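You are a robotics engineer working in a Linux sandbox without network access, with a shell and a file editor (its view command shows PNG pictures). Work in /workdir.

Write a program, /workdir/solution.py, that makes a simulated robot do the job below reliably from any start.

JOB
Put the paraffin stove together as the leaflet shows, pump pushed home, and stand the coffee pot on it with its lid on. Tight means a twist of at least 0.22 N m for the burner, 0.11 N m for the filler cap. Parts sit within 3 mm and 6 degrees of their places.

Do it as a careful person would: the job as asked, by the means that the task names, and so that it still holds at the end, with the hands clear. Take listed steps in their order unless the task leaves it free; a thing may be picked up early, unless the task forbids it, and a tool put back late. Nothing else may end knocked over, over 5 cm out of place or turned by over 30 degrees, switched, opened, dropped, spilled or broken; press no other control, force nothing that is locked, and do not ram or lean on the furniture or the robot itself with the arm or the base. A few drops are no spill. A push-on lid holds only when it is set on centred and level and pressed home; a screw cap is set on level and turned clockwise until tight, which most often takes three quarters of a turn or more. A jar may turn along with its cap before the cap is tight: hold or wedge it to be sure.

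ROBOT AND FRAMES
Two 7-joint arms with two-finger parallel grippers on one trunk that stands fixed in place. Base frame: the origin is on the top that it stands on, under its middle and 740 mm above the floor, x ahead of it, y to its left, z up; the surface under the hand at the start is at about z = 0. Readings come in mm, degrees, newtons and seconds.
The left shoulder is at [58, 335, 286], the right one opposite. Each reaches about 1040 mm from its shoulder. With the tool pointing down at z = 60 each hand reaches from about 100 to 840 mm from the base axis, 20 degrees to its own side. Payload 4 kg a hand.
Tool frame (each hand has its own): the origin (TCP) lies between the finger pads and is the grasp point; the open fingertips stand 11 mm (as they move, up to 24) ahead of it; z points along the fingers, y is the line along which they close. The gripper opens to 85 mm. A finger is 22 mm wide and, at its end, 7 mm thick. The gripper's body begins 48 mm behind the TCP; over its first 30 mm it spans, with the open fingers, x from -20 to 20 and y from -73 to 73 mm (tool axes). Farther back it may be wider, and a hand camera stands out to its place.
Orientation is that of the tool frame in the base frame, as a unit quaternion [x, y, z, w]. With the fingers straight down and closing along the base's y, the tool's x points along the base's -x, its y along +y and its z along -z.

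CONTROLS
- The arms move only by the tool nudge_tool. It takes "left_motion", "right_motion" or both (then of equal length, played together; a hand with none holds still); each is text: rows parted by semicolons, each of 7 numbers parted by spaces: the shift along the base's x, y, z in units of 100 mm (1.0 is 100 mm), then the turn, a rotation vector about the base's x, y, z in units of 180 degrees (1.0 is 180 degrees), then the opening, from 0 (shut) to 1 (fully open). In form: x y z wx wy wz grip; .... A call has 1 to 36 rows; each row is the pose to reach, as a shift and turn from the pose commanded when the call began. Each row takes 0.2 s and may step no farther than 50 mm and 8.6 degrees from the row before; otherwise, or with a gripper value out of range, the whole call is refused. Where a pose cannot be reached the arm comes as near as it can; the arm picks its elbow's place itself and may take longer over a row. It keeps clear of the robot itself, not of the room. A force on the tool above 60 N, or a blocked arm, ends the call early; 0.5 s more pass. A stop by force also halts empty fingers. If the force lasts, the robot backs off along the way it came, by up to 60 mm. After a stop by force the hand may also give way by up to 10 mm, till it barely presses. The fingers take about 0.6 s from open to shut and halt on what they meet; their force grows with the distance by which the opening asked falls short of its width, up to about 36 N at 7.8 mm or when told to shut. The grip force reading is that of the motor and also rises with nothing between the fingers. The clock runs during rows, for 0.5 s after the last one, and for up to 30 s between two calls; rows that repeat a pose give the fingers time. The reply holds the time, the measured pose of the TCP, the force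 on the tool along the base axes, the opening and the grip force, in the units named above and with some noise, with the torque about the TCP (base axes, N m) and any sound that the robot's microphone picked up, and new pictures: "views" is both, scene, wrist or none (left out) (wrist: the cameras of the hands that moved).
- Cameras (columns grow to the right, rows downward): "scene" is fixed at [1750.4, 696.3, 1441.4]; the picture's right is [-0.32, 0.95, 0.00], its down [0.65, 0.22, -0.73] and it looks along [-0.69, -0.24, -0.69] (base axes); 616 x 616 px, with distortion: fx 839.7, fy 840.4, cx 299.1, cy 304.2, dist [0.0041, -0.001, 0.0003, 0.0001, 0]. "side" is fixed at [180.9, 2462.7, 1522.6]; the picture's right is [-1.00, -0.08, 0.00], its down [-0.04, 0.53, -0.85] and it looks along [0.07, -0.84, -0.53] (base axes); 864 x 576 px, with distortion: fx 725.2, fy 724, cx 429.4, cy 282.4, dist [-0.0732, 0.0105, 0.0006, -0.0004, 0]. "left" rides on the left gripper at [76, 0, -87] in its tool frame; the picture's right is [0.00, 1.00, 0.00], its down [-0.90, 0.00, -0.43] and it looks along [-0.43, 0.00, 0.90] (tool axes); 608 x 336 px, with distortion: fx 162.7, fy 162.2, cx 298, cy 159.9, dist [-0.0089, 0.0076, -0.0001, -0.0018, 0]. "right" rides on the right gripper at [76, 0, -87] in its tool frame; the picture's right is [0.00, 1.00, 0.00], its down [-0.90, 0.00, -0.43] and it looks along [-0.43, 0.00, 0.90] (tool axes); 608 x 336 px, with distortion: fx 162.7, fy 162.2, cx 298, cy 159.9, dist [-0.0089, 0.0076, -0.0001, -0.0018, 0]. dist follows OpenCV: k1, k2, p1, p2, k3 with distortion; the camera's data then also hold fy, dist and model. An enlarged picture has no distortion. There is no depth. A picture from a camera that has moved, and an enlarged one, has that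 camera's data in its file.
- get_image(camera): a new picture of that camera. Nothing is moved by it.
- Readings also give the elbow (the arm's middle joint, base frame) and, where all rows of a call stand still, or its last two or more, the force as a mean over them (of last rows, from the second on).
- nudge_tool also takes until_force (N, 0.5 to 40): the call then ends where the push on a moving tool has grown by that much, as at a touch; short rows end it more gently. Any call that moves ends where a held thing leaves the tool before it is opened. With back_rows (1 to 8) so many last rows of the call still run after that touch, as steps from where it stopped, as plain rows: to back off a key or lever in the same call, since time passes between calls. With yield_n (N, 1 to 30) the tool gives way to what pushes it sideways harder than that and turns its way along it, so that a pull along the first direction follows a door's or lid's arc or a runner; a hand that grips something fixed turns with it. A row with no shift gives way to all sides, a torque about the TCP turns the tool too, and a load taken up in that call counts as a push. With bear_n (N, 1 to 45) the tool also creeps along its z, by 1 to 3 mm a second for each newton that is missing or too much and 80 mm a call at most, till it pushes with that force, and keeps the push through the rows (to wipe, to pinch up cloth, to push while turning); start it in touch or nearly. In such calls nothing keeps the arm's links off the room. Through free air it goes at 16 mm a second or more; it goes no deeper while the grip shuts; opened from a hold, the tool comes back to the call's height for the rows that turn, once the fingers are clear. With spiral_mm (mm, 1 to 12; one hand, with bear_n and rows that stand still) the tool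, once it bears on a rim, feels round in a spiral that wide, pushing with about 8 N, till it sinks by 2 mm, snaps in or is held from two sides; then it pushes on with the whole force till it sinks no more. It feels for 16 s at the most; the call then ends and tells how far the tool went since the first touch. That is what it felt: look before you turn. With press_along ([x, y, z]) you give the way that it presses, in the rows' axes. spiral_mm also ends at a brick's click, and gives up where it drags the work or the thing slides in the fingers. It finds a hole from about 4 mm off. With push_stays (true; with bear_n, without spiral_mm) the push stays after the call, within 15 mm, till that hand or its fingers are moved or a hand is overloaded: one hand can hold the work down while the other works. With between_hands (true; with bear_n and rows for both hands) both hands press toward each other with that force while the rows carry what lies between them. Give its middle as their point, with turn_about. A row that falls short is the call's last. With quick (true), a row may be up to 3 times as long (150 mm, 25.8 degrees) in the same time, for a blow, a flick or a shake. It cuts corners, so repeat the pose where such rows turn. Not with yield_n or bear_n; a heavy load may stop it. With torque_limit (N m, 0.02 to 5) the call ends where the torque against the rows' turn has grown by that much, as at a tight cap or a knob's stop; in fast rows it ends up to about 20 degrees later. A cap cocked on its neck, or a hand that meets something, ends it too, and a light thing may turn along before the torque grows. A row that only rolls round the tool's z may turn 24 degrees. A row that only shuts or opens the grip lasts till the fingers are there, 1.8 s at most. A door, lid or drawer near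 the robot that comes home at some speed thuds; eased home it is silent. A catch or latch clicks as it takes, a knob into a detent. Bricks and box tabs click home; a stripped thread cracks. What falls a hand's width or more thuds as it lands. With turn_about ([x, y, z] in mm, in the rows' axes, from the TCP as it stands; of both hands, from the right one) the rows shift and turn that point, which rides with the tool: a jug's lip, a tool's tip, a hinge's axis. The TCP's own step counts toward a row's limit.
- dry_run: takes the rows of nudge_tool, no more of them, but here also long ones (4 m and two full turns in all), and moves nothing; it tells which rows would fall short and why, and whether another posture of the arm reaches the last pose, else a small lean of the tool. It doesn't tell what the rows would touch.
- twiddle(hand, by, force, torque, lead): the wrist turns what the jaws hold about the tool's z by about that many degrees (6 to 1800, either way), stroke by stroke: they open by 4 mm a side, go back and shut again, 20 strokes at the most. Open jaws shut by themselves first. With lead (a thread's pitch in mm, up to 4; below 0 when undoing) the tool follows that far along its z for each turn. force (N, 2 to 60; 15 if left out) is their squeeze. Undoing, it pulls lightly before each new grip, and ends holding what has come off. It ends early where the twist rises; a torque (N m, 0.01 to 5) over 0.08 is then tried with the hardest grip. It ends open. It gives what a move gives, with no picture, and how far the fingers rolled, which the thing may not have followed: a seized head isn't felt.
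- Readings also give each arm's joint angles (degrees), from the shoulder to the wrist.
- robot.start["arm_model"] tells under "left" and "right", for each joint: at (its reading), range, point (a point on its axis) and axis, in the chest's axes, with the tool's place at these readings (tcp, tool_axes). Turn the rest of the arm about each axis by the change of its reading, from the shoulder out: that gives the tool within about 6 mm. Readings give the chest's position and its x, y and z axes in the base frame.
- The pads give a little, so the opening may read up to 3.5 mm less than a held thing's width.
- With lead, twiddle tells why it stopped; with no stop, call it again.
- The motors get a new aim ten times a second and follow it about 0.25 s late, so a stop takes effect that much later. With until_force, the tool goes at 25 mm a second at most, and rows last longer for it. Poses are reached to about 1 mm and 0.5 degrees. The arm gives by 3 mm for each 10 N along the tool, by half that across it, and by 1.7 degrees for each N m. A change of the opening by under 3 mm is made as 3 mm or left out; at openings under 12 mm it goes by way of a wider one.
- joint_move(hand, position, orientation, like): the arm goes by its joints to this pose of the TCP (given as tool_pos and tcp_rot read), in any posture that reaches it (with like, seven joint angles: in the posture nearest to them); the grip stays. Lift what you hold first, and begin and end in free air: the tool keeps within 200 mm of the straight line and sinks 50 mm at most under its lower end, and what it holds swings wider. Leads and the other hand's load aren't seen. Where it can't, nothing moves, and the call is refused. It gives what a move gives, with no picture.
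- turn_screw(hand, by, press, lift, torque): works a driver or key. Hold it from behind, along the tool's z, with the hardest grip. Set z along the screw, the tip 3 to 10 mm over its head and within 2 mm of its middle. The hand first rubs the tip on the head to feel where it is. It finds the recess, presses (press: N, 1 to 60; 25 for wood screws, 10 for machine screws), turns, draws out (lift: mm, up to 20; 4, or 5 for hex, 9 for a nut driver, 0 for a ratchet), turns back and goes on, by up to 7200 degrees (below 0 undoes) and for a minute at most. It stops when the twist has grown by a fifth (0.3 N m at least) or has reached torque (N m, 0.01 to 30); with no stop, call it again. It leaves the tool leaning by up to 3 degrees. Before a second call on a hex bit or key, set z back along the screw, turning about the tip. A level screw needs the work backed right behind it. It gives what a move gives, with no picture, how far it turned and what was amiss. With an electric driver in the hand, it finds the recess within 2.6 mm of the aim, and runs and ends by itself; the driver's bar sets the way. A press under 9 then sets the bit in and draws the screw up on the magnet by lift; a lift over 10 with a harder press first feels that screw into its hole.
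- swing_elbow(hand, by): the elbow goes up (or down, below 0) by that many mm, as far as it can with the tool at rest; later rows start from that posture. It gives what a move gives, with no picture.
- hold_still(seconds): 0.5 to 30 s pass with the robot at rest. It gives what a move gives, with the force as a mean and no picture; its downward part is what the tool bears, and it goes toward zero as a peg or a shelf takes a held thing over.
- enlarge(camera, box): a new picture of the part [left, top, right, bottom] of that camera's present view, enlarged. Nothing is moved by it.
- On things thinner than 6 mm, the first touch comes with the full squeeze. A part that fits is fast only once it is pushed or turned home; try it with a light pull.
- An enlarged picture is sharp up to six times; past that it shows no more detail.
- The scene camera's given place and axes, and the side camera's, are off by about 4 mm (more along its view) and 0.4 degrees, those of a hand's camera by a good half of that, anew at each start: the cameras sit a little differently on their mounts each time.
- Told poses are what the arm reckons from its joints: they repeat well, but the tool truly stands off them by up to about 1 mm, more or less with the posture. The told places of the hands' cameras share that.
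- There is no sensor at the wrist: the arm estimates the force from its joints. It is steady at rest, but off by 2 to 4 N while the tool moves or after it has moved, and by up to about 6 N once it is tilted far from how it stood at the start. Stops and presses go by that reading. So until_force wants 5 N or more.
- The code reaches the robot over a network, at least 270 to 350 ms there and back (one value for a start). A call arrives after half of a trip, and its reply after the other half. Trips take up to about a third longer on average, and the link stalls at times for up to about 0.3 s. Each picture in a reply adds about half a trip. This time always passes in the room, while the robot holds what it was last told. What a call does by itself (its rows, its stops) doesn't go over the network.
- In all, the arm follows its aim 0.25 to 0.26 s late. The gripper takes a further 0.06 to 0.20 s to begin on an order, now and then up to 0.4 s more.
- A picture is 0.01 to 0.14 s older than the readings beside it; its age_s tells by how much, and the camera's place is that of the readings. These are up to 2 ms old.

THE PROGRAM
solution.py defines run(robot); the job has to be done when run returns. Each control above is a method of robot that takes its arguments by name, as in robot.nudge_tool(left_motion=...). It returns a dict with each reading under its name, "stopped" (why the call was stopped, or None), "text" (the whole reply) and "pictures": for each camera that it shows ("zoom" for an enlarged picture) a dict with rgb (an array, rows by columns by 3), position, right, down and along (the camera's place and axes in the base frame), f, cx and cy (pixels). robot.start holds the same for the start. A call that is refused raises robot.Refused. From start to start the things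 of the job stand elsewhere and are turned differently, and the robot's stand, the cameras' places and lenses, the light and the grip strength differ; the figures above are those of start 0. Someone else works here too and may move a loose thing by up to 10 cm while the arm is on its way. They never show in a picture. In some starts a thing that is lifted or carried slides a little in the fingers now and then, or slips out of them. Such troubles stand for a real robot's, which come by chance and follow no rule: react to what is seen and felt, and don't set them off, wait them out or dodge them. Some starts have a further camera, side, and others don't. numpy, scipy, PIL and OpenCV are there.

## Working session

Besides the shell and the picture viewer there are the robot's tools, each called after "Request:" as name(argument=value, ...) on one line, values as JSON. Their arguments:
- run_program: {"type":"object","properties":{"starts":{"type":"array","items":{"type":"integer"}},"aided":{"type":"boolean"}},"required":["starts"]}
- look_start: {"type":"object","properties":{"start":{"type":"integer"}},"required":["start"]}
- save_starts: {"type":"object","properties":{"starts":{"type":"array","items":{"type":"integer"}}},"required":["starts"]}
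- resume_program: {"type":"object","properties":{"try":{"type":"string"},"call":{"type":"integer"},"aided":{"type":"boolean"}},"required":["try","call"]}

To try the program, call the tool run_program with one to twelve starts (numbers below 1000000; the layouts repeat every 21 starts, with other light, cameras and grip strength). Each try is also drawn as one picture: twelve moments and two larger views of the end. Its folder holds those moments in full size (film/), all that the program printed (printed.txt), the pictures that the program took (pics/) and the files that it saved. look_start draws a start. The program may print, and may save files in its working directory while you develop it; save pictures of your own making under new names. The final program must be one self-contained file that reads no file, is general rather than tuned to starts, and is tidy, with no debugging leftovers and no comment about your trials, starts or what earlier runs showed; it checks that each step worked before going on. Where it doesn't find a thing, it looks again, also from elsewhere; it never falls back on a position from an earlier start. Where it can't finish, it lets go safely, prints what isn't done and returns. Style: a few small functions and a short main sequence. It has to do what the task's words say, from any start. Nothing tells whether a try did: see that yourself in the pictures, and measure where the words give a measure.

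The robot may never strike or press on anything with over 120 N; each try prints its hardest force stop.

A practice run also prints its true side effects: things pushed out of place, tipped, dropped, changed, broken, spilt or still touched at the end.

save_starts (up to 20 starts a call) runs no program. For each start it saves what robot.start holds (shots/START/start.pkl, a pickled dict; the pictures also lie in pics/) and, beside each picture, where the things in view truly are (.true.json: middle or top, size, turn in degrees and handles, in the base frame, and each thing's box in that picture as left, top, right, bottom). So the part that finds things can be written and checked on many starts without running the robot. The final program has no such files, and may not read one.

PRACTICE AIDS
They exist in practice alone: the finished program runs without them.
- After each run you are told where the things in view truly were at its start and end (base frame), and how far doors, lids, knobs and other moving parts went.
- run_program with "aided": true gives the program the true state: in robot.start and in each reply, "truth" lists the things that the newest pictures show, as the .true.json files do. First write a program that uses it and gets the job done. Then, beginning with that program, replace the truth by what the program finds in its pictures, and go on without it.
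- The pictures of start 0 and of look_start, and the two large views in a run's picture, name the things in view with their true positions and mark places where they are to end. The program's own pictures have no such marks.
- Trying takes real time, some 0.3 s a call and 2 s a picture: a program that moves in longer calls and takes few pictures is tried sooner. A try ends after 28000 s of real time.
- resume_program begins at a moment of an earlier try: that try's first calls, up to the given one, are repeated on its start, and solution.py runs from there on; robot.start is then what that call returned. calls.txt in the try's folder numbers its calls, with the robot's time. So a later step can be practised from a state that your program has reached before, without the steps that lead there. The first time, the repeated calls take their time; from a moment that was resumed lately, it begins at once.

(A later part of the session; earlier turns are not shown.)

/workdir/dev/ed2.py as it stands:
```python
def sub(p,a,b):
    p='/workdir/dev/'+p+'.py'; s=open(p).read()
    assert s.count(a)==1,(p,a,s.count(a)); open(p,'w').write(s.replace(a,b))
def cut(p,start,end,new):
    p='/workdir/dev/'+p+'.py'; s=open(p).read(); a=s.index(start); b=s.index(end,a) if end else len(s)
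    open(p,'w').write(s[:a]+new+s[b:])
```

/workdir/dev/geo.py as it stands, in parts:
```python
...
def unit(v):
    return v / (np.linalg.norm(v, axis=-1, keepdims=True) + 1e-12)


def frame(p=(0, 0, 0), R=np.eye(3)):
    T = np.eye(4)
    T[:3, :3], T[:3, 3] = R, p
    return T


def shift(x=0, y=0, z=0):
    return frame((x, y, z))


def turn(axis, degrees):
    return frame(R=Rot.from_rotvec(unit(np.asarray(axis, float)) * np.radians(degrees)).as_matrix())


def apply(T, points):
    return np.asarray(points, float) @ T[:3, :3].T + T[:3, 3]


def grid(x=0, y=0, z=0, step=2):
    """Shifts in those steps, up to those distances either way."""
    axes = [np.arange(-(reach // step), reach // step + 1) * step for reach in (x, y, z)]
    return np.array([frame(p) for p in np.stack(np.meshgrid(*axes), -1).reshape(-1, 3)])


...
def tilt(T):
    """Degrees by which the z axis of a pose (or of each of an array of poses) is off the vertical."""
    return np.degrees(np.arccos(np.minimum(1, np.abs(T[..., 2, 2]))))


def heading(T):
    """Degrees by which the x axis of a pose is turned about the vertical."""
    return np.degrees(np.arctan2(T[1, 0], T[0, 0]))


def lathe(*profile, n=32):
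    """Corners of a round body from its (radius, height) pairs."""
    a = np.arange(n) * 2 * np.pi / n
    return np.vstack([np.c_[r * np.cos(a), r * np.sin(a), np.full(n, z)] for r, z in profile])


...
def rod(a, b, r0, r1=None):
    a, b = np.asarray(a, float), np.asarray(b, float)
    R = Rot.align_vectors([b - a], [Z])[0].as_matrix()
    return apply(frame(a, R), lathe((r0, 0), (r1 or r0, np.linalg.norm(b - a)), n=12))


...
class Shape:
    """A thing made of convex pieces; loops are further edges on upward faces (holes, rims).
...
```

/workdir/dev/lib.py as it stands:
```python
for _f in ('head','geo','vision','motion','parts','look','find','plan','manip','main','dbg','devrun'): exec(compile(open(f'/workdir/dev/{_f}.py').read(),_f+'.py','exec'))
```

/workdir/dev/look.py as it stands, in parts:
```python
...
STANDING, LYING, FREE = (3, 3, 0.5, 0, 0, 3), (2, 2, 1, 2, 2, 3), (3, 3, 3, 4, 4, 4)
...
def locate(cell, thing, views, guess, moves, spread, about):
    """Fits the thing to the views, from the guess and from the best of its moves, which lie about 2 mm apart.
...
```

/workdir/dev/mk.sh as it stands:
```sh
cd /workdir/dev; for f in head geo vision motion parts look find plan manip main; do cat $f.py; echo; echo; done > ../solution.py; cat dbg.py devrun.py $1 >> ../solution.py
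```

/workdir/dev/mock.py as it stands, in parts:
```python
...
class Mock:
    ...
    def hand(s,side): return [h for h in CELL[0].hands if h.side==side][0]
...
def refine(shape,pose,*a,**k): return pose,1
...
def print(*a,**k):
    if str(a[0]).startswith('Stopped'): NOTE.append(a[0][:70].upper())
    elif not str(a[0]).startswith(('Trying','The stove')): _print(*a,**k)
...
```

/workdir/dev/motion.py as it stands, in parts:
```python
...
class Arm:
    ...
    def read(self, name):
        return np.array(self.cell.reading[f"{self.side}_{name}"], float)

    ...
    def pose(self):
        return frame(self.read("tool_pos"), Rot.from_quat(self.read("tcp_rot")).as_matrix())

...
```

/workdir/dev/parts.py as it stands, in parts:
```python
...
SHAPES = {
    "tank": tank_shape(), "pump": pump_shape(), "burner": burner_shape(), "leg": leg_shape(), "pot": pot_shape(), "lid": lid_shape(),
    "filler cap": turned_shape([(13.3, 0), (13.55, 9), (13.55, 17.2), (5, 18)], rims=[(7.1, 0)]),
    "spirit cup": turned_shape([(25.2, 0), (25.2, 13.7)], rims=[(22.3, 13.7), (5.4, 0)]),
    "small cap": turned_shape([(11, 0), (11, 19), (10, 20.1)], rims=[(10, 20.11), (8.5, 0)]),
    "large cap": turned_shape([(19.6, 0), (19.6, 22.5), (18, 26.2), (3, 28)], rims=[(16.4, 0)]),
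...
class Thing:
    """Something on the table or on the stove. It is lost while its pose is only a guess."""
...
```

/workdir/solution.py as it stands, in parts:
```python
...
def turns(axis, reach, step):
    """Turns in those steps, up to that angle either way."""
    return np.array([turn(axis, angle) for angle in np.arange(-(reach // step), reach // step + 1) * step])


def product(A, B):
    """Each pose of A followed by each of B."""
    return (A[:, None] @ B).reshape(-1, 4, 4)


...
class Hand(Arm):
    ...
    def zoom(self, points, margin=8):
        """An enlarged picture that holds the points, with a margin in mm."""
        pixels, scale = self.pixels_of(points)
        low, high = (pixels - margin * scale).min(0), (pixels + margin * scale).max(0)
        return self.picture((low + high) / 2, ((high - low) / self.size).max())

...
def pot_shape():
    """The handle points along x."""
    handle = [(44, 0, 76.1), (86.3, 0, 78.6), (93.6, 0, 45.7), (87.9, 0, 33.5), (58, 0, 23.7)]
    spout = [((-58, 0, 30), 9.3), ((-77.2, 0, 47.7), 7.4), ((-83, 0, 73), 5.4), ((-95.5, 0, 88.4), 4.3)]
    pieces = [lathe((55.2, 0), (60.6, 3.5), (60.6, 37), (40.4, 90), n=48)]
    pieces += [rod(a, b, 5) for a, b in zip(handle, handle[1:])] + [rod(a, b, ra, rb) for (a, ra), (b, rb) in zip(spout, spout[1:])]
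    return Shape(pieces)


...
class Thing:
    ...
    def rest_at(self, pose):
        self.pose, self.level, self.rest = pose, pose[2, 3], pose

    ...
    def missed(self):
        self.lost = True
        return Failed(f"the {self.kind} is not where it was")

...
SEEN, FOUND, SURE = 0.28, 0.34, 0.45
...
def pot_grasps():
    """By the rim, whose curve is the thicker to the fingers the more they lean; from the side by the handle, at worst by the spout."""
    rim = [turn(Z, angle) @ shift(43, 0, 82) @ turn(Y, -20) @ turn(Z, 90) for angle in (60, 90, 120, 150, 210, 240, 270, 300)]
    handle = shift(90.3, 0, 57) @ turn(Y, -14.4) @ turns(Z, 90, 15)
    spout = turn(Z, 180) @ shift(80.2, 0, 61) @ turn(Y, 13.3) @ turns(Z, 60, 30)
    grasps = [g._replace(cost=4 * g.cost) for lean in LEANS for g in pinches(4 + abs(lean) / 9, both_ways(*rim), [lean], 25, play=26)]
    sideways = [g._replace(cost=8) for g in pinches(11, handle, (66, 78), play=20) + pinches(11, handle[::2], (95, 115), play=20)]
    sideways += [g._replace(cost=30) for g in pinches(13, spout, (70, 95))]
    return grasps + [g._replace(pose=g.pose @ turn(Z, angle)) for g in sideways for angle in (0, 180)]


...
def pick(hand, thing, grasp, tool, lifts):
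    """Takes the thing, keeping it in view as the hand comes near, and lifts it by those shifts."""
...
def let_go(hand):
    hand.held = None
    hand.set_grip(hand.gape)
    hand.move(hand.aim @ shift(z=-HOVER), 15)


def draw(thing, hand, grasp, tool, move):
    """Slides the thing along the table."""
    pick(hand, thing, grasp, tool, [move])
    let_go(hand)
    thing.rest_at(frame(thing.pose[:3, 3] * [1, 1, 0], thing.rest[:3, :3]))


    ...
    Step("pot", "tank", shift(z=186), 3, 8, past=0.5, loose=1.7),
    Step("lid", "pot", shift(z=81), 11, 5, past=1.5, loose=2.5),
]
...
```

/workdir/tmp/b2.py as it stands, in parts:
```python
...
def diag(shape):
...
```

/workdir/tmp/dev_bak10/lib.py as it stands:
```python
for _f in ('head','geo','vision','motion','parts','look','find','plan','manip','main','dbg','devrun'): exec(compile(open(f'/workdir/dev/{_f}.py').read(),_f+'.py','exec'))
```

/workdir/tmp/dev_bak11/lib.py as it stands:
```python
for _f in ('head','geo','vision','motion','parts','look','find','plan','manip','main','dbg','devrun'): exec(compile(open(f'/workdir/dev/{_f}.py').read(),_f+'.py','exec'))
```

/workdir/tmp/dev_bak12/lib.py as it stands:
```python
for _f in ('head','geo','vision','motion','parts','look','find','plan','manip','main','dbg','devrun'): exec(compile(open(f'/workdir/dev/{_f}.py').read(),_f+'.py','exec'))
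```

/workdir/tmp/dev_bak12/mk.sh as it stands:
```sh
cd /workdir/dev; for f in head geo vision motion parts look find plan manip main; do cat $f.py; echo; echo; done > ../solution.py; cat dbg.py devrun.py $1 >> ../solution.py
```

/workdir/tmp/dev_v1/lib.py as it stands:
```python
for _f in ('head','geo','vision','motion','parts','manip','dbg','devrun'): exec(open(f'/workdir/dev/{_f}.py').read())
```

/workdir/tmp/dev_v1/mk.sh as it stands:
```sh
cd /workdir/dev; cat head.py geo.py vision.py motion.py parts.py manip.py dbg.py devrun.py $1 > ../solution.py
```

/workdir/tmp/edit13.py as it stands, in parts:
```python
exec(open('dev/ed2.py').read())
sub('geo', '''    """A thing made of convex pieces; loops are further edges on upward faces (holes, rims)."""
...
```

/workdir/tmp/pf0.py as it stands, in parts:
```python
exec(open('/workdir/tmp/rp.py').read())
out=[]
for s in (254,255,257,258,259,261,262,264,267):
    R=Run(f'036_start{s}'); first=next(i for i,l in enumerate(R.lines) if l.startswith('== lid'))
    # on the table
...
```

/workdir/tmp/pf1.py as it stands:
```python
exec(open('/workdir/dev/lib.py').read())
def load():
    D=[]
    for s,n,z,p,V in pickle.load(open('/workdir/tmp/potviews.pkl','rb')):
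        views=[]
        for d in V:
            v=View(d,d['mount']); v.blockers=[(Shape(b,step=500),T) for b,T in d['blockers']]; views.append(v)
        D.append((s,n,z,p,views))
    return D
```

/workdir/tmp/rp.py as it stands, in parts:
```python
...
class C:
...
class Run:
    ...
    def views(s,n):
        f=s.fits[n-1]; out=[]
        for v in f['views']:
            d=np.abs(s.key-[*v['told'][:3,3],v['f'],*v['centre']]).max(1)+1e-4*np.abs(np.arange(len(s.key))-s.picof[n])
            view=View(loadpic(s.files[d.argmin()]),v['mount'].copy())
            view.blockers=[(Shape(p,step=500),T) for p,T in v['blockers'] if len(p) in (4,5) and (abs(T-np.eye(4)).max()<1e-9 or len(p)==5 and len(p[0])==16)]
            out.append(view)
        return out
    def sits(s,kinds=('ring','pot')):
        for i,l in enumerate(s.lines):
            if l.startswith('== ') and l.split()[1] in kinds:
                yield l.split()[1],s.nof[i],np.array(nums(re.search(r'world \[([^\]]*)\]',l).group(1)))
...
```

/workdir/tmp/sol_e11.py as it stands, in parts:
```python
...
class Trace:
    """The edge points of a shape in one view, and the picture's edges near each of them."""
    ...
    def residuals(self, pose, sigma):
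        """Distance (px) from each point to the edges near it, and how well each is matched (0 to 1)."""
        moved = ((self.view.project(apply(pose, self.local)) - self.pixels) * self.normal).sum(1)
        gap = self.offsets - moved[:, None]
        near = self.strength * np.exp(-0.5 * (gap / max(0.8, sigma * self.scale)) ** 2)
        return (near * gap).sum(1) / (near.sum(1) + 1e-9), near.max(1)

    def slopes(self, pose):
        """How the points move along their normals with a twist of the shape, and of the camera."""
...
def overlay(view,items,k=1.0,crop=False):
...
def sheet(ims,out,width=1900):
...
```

View /workdir/tmp/m.png

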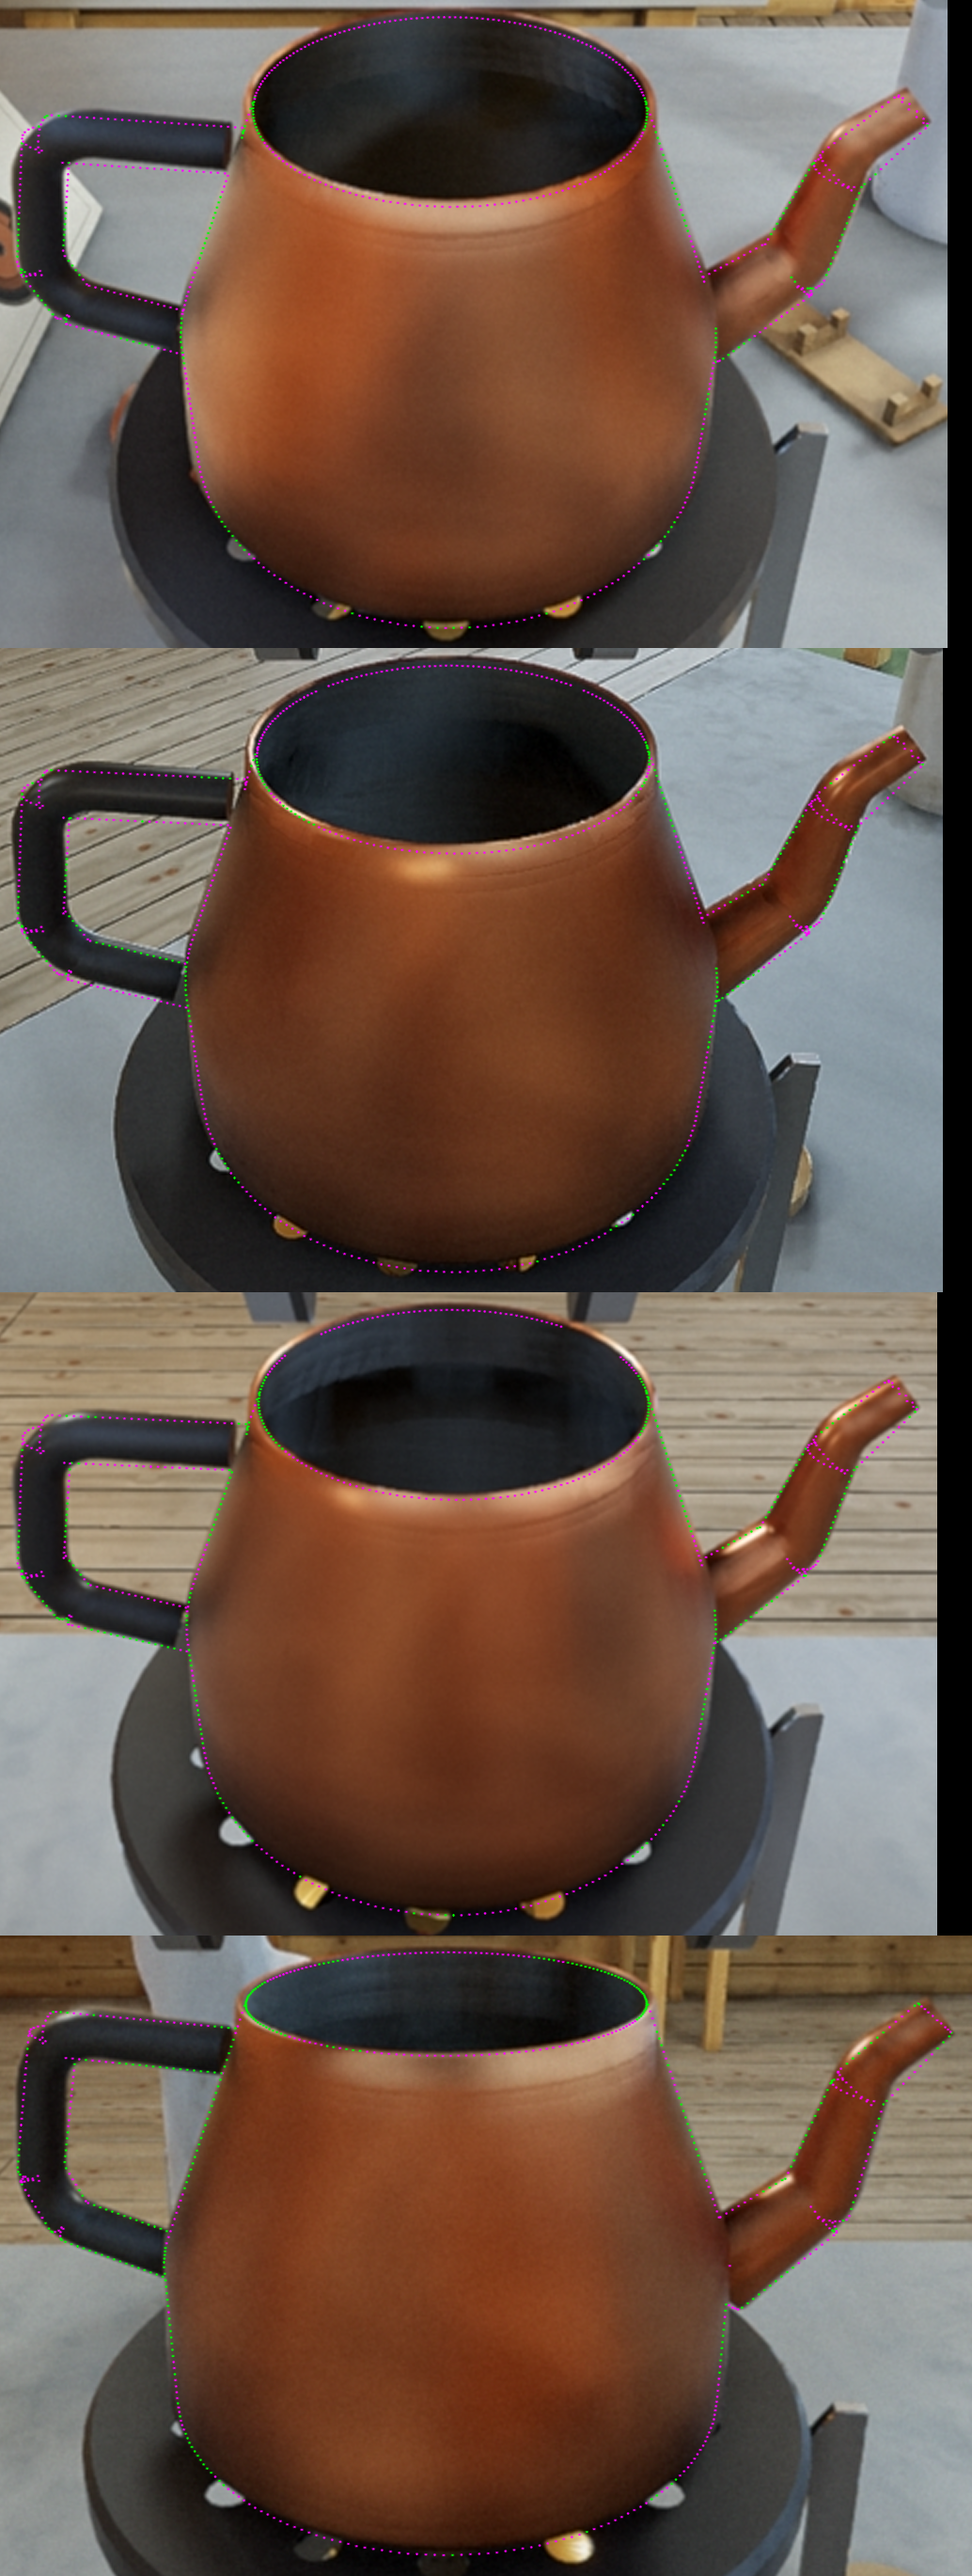

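```bash
cd /workdir; cat > tmp/pf3.py <<'EOF'
exec(open('/workdir/tmp/pf1.py').read())
D=load()
def make(r0,r1,z1,r2,z2,r3,z3,r4,z4,rc,zt,ri,hz0,hx1,hz1,hx2,hz2,hx3,hz3,hz4,hr,sz0,sr0,sx1,sz1,sr1,sx2,sz2,sr2,sx3,sz3,sr3):
    handle=[(44,0,hz0),(hx1,0,hz1),(hx2,0,hz2),(hx3,0,hz3),(58,0,hz4)]
    spout=[((-58,0,sz0),sr0),((sx1,0,sz1),sr1),((sx2,0,sz2),sr2),((sx3,0,sz3),sr3)]
    pieces=[lathe((r0,0),(r1,z1),(r2,z2),(r3,z3),(r4,z4),n=48),lathe((rc,80),(rc,zt),n=48)]
    pieces+=[rod(a,b,hr) for a,b in zip(handle,handle[1:])]+[rod(a,b,ra,rb) for (a,ra),(b,rb) in zip(spout,spout[1:])]
    return Shape(pieces,[lathe((ri,zt+.01),n=48)])
par=dict(r0=56,r1=61.3,z1=6,r2=61.6,z2=34,r3=57,z3=52,r4=41.5,z4=87,rc=42,zt=91.5,ri=40.3,hz0=77.5,hx1=87,hz1=80,hx2=94,hz2=46.5,hx3=88,hz3=34.5,hz4=24.7,hr=5,
         sz0=30.5,sr0=9.3,sx1=-77.2,sz1=48.4,sr1=7.4,sx2=-83,sz2=74,sr2=5.4,sx3=-95.5,sz3=89.4,sr3=4.3)
free=[k for k in par if k not in('z3',)]; n=len(free)
poses=[frame(p[:3,3]*[1,1,0]+z*Z)@turn(Z,heading(p)) for s,_,z,p,V in D]
spread=np.array([3,3,.05,.05,.05,3]); 
old=SHAPES['pot']
print('old',np.mean([refine(old,p,d[4],(3,3,3,.05,.05,3))[1] for p,d in zip(poses,D)]))
for it in range(7):
    s=make(**par); disp=[]; sig=max(.3,.9*.7**it)
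    for k in free:
        q=dict(par);q[k]+=0.02; s2=make(**q); d,i=cKDTree(s2.points).query(s.points); dd=(s2.points[i]-s.points)/0.02; dd[d>0.08]=0; disp.append(dd)
    tree=cKDTree(s.points); HH=np.eye(n)/1.**2; bb=np.zeros(n); scs=[]
    for j,(st,_,z,_,V) in enumerate(D):
        poses[j],sc=refine(s,poses[j],V,spread,2); scs.append(sc)
        poses[j]=frame(poses[j][:3,3]*[1,1,0]+z*Z)@turn(Z,heading(poses[j]))
        H=np.diag(np.r_[1/(np.array([3,3,.6,.3,.3,3])*([1]*3+[np.pi/180]*3))**2,np.zeros(n)]); b=np.zeros(6+n)
        for v in V:
            t=Trace(s,poses[j],v,2.5)
            if not len(t.local): continue
            gap,m=t.residuals(poses[j],sig); Jp,_=t.slopes(poses[j]); idx=tree.query(t.local)[1]
            J=np.c_[Jp,np.array([(Jp[:,:3]*dd[idx]).sum(1) for dd in disp]).T]; w=t.weight*m/(m+.2)/(3*t.scale*.3)**2
            H+=J.T@(J*w[:,None]); b+=J.T@(w*gap)
        K=H[6:,:6]@inv(H[:6,:6]); HH+=H[6:,6:]-K@H[:6,6:]; bb+=b[6:]-K@b[:6]
    for k,d in zip(free,np.linalg.solve(HH,bb)): par[k]+=1.3*d
    print(it,np.mean(scs).round(3),' '.join(f'{k}={par[k]:.1f}' for k in par),flush=True)
s=make(**par)
for name,sh in (('old',old),('new',s)):
    F=[refine(sh,p,d[4],(3,3,3,2,2,3)) for p,d in zip(poses,D)]; dz=np.array([f[0][2,3]-d[2] for f,d in zip(F,D)]); on=np.array([d[2]>0 for d in D])
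    print(name,'score',np.mean([f[1] for f in F]).round(3),'min',np.min([f[1] for f in F]).round(2),'dz table',dz[~on].mean().round(2),dz[~on].std().round(2),'stove',dz[on].mean().round(2),dz[on].std().round(2),'tilt',np.mean([tilt(f[0]) for f in F]).round(2))
pickle.dump(par,open('tmp/potpar.pkl','wb'))
c=[]
for (st,_,z,_,V),p in zip(D,poses):
    for v in V:
        ray=unit(v.pose[:3,3]-apply(p,[0,0,45])); c.append((abs(ray[2])+2*abs(ray@p[:3,0]),p,v))
c.sort(key=lambda e:e[0]); sheet([overlay(v,[(s,p)],1.9,True) for _,p,v in c[:4]],'tmp/m.png')
EOF
OMP_NUM_THREADS=2 python3 tmp/pf3.py
```

```text
old 0.535485631196832
0 0.475 r0=55.0 r1=61.6 z1=6.8 r2=60.9 z2=36.7 r3=56.6 z3=52.0 r4=41.2 z4=86.9 rc=41.8 zt=91.6 ri=40.6 hz0=77.5 hx1=87.1 hz1=80.1 hx2=93.7 hz2=46.4 hx3=87.9 hz3=34.8 hz4=24.9 hr=5.2 sz0=30.6 sr0=9.4 sx1=-77.3 sz1=49.1 sr1=7.4 sx2=-82.9 sz2=75.0 sr2=5.4 sx3=-95.7 sz3=89.7 sr3=4.2
1 0.508 r0=54.6 r1=61.8 z1=7.0 r2=60.2 z2=40.5 r3=56.3 z3=52.0 r4=41.2 z4=86.9 rc=41.8 zt=91.5 ri=40.6 hz0=77.3 hx1=87.3 hz1=80.2 hx2=93.6 hz2=46.2 hx3=88.0 hz3=34.8 hz4=24.7 hr=5.2 sz0=30.6 sr0=9.5 sx1=-77.6 sz1=49.5 sr1=7.3 sx2=-83.0 sz2=75.5 sr2=5.4 sx3=-95.8 sz3=89.8 sr3=4.2
2 0.527 r0=54.8 r1=61.8 z1=6.8 r2=60.2 z2=40.7 r3=55.8 z3=52.0 r4=41.2 z4=86.9 rc=41.9 zt=91.2 ri=40.6 hz0=76.9 hx1=87.5 hz1=80.1 hx2=93.5 hz2=45.6 hx3=88.1 hz3=34.6 hz4=24.3 hr=5.2 sz0=30.2 sr0=9.4 sx1=-77.8 sz1=49.6 sr1=7.3 sx2=-83.1 sz2=75.7 sr2=5.4 sx3=-95.9 sz3=89.5 sr3=4.2
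3 0.544 r0=55.1 r1=61.8 z1=6.6 r2=60.2 z2=40.5 r3=55.5 z3=52.0 r4=41.3 z4=86.9 rc=41.9 zt=91.0 ri=40.5 hz0=76.8 hx1=87.6 hz1=79.9 hx2=93.4 hz2=45.1 hx3=88.1 hz3=34.5 hz4=24.1 hr=5.2 sz0=29.9 sr0=9.4 sx1=-77.9 sz1=49.7 sr1=7.3 sx2=-83.2 sz2=75.8 sr2=5.3 sx3=-96.0 sz3=89.2 sr3=4.2
4 0.549 r0=55.3 r1=61.8 z1=6.5 r2=60.2 z2=40.5 r3=55.4 z3=52.0 r4=41.3 z4=86.9 rc=41.9 zt=90.9 ri=40.5 hz0=76.7 hx1=87.8 hz1=79.8 hx2=93.4 hz2=44.6 hx3=88.0 hz3=34.3 hz4=24.0 hr=5.2 sz0=29.7 sr0=9.4 sx1=-77.9 sz1=49.6 sr1=7.3 sx2=-83.3 sz2=75.9 sr2=5.3 sx3=-96.1 sz3=89.0 sr3=4.2
5 0.552 r0=55.4 r1=61.8 z1=6.5 r2=60.2 z2=40.4 r3=55.4 z3=52.0 r4=41.2 z4=86.9 rc=42.0 zt=90.7 ri=40.5 hz0=76.7 hx1=87.9 hz1=79.7 hx2=93.4 hz2=44.2 hx3=87.9 hz3=34.3 hz4=24.0 hr=5.2 sz0=29.5 sr0=9.4 sx1=-77.9 sz1=49.6 sr1=7.3 sx2=-83.3 sz2=76.0 sr2=5.3 sx3=-96.1 sz3=88.9 sr3=4.2
6 0.552 r0=55.6 r1=61.8 z1=6.5 r2=60.2 z2=40.4 r3=55.4 z3=52.0 r4=41.2 z4=86.9 rc=42.0 zt=90.7 ri=40.5 hz0=76.7 hx1=88.0 hz1=79.6 hx2=93.4 hz2=43.9 hx3=87.7 hz3=34.2 hz4=24.0 hr=5.2 sz0=29.4 sr0=9.3 sx1=-77.9 sz1=49.6 sr1=7.3 sx2=-83.4 sz2=76.2 sr2=5.3 sx3=-96.2 sz3=88.8 sr3=4.2
old score 0.54 min 0.41 dz table 0.62 0.57 stove 1.65 0.48 tilt 0.31
new score 0.576 min 0.44 dz table -0.47 0.51 stove 0.79 0.47 tilt 0.2
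```

View /workdir/tmp/m.png

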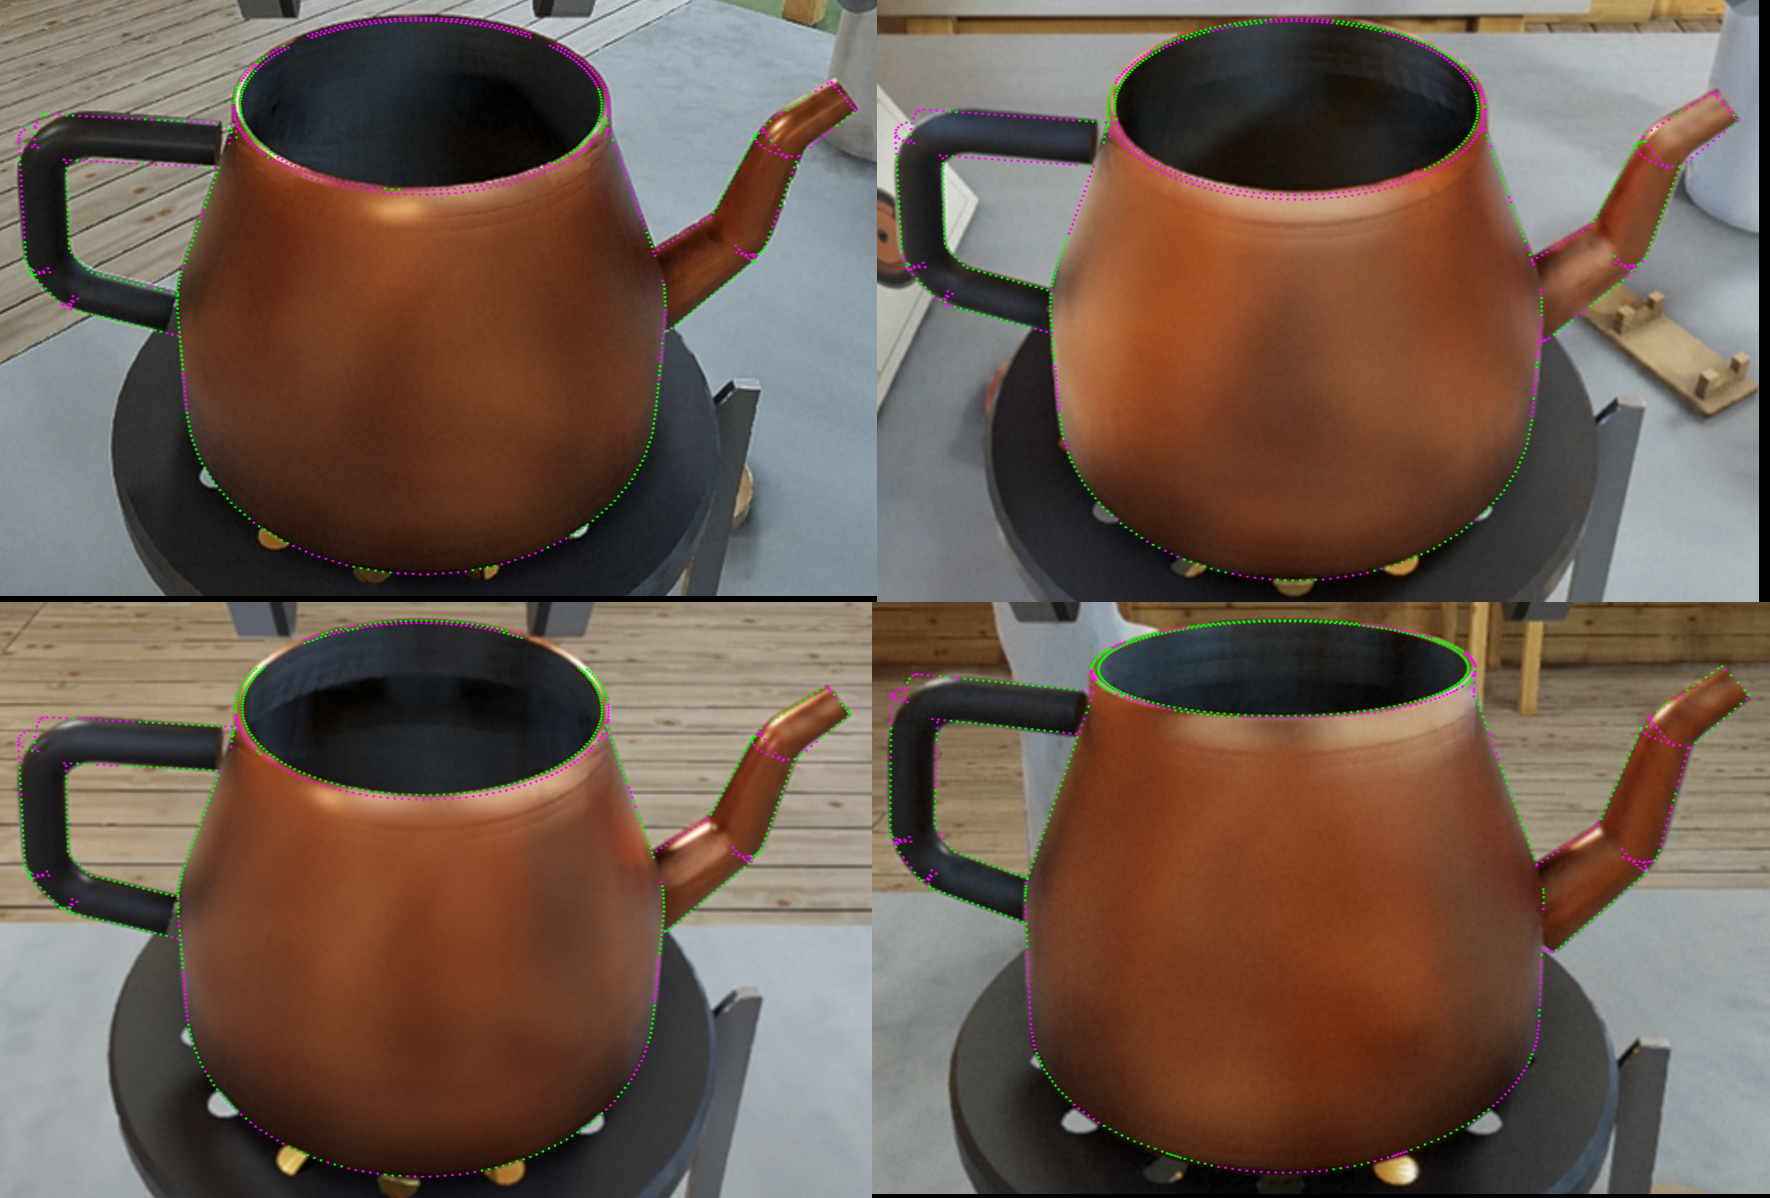

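```bash
cd /workdir; cat > tmp/pf4.py <<'EOF'
exec(open('/workdir/tmp/rp.py').read())
def pot(kind):
    handle=[(44,0,77),(87.5,0,79.8),(93.4,0,44.5),(87.8,0,34.5),(58,0,24.3)]
    spout=[((-58,0,29.8),9.3),((-77.9,0,49.9),7.3),((-83.4,0,76.4),5.3),((-96.2,0,89.2),4.2)]
    body=[(55.6,0),(61.8,6.8),(60.2,40.7),(55.4,52.3)]
    rest=[rod(a,b,5.2) for a,b in zip(handle,handle[1:])]+[rod(a,b,ra,rb) for (a,ra),(b,rb) in zip(spout,spout[1:])]
    if kind=='double': return Shape([lathe(*body,(41.2,87.2),n=48),lathe((42,80),(42,91),n=48)]+rest,[lathe((40.5,91.01),n=48)])
    if kind=='collar': return Shape([lathe(*body,(40.4,89),n=48),lathe((40.6,80),(40.6,91),n=48)]+rest)
    if kind=='single': return Shape([lathe(*body,(40.5,91),n=48)]+rest)
M={'old':SHAPES['pot'],**{k:pot(k) for k in('double','collar','single')}}
# tank centre (from burner/caps/tank), pot middle
T={254:((520.8,120.4),(521,121)),255:((419.8,118.9),(421,119)),257:((369.4,169.4),(370,170)),258:((430.2,142.8),(430,142)),259:((378.8,34.8),(378,35)),
   261:((448.3,-31.9),(448,-33)),262:((408.1,104),(408,104)),264:((464.1,-5.2),(464,-6)),267:((440.4,219.7),(441,218))}
E={k:[] for k in M}
for s,(c,p) in T.items():
    R=Run(f'036_start{s}'); S=[x for x in R.sits(('pot',))][-3:]
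    for j,(kind,n,w) in enumerate(S):
        V=R.views(n); base=R.fits[n-2]['pose']; goal=base@shift(z=186); row=[]
        bl=[(SHAPES['lid'],goal@shift(z=81))] if j==2 else []
        for v in V: v.blockers=v.blockers+bl
        for k,sh in M.items():
            thing=Thing('pot',goal); thing.shape=sh; cell=C(); cell.things=[thing]
            sc=locate(cell,thing,V,goal,grid(6,6,14),FREE,frame(apply(goal,sh.middle)))
            d=thing.middle-apply(goal,sh.middle); e=d-[*(np.subtract(p,c)),0]; e=apply(turn(Z,-heading(goal)),e); E[k].append([*e,sc]); row.append(f'{k} {e.round(1)} {sc:.2f}')
        print(s,n,*row,flush=True)
for k,e in E.items():
    e=np.array(e); w=e.reshape(-1,3,4); print(k,'mean',e.mean(0).round(2),'std',e.std(0).round(2),'within',w.std(1).mean(0).round(2))
EOF
OMP_NUM_THREADS=2 python3 tmp/pf4.py | tail -13
```

```text
262 121 old [-0.5 -0.4  2.4] 0.51 double [-0.2 -0.3  1.3] 0.61 collar [-0.2 -0.3  1.3] 0.63 single [-0.2 -0.3  1.3] 0.62
262 125 old [-0.6  0.5  1.6] 0.43 double [-0.6  0.5  0.4] 0.53 collar [-0.7  0.5  0.4] 0.54 single [-0.6  0.5  0.4] 0.50
262 137 old [-0.3  0.6  1.9] 0.40 double [-0.3  0.7  0.6] 0.52 collar [-0.3  0.7  0.6] 0.52 single [-0.3  0.6  0.5] 0.48
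264 142 old [-1.   0.1  2.3] 0.53 double [-0.8  0.1  1.4] 0.61 collar [-0.7  0.1  1.4] 0.65 single [-0.7  0.1  1.3] 0.64
264 146 old [-1.   0.4  1.6] 0.47 double [-0.9  0.5  0.3] 0.56 collar [-0.9  0.5  0.3] 0.58 single [-0.9  0.5  0.3] 0.56
264 158 old [-0.5  0.3  1.6] 0.41 double [-0.5  0.3  0.5] 0.50 collar [-0.6  0.3  0.5] 0.50 single [-0.5  0.3  0.3] 0.50
267 135 old [-0.8  0.4  1.7] 0.48 double [-0.6  0.3  0.2] 0.54 collar [-0.6  0.3  0.6] 0.56 single [-0.7  0.3  0.8] 0.55
267 139 old [-0.5 -0.6  1. ] 0.45 double [-0.5 -0.6  0. ] 0.49 collar [-0.5 -0.5 -0.1] 0.52 single [-0.5 -0.4 -0.2] 0.52
267 151 old [-0.9 -0.7  0.8] 0.43 double [-1.  -0.7 -0.5] 0.50 collar [-1.  -0.7 -0.5] 0.50 single [-1.1 -0.7 -0.7] 0.48
old mean [-0.31  0.26  1.48  0.45] std [0.52 0.44 0.55 0.03] within [0.23 0.31 0.4  0.03]
double mean [-0.29  0.19  0.29  0.52] std [0.54 0.41 0.52 0.04] within [0.25 0.27 0.34 0.03]
collar mean [-0.31  0.22  0.36  0.53] std [0.5  0.39 0.52 0.04] within [0.23 0.26 0.36 0.04]
single mean [-0.29  0.24  0.29  0.52] std [0.55 0.4  0.57 0.04] within [0.26 0.27 0.41 0.04]
```

```bash
cd /workdir; cat > tmp/edit14.py <<'EOF'
exec(open('dev/ed2.py').read())
sub('parts', '''    handle = [(44, 0, 76.1), (86.3, 0, 78.6), (93.6, 0, 45.7), (87.9, 0, 33.5), (58, 0, 23.7)]
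    spout = [((-58, 0, 30), 9.3), ((-77.2, 0, 47.7), 7.4), ((-83, 0, 73), 5.4), ((-95.5, 0, 88.4), 4.3)]
    pieces = [lathe((55.2, 0), (60.6, 3.5), (60.6, 37), (40.4, 90), n=48)]
    pieces += [rod(a, b, 5) for a, b in zip(handle, handle[1:])] + [rod(a, b, ra, rb) for (a, ra), (b, rb) in zip(spout, spout[1:])]
''', '''    handle = [(44, 0, 77), (87.5, 0, 79.8), (93.4, 0, 44.5), (87.8, 0, 34.5), (58, 0, 24.3)]
    spout = [((-58, 0, 29.8), 9.3), ((-77.9, 0, 49.9), 7.3), ((-83.4, 0, 76.4), 5.3), ((-96.2, 0, 89.2), 4.2)]
    pieces = [lathe((55.6, 0), (61.8, 6.8), (60.2, 40.7), (55.4, 52.3), (40.4, 89), n=48)]
    pieces += [lathe((40.6, 80), (40.6, 91), n=48)] + [rod(a, b, 5.2) for a, b in zip(handle, handle[1:])]
    pieces += [rod(a, b, ra, rb) for (a, ra), (b, rb) in zip(spout, spout[1:])]
''')
sub('plan', "shift(90.3, 0, 57) @ turn(Y, -14.4)", "shift(91.3, 0, 57) @ turn(Y, -10)")
sub('main', 'shift(z=81), 11', 'shift(z=81.5), 11')
sub('manip', '''    """Slides the thing along the table."""
    pick(hand, thing, grasp, tool, [move])
    let_go(hand)
    thing.rest_at(frame(thing.pose[:3, 3] * [1, 1, 0], thing.rest[:3, :3]))
''', '''    """Slides the thing along the table, and finds how far it has swung round the fingers."""
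    pick(hand, thing, grasp, tool, [move])
    pivot, swings = frame(hand.pose[:3, 3]), product(turns(Z, 90, 1.5), grid(10, 10))
    let_go(hand)
    thing.rest_at(frame(thing.pose[:3, 3] * [1, 1, 0], thing.rest[:3, :3]))
    if locate(hand.cell, thing, [hand.zoom(thing.corners, 60)], thing.pose, swings, (3, 3, 0, 0, 0, 3), pivot) < FOUND:
        raise thing.missed()
    thing.rest_at(thing.pose)
''')
EOF
python3 tmp/edit14.py
sh dev/mk.sh none.py; python3 -m black --version; python3 -m pyflakes --version; python3 -m pycodestyle --version; python3 -m yapf --version; python3 --version
cat > dev/final.sh <<'EOF'
cd /workdir/dev; for f in head geo vision motion parts look find plan manip main; do grep -v '  # dev$' $f.py; echo; echo; done | python3 -c "
import re,sys
sys.stdout.write(re.sub(r'\n{4,}','\n\n\n',sys.stdin.read()).rstrip()+'\n')" > ${1:-../solution.py}
EOF
sh dev/final.sh /workdir/tmp/final.py; wc tmp/final.py; for n in 120 130 140; do awk -v n=$n 'length>n' tmp/final.py | wc -l; done
```

```text
Python 3.13.15
  2022  13286 103037 tmp/final.py
98
46
15
python3.13: No module named black
python3.13: No module named pyflakes
python3.13: No module named pycodestyle
python3.13: No module named yapf
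```

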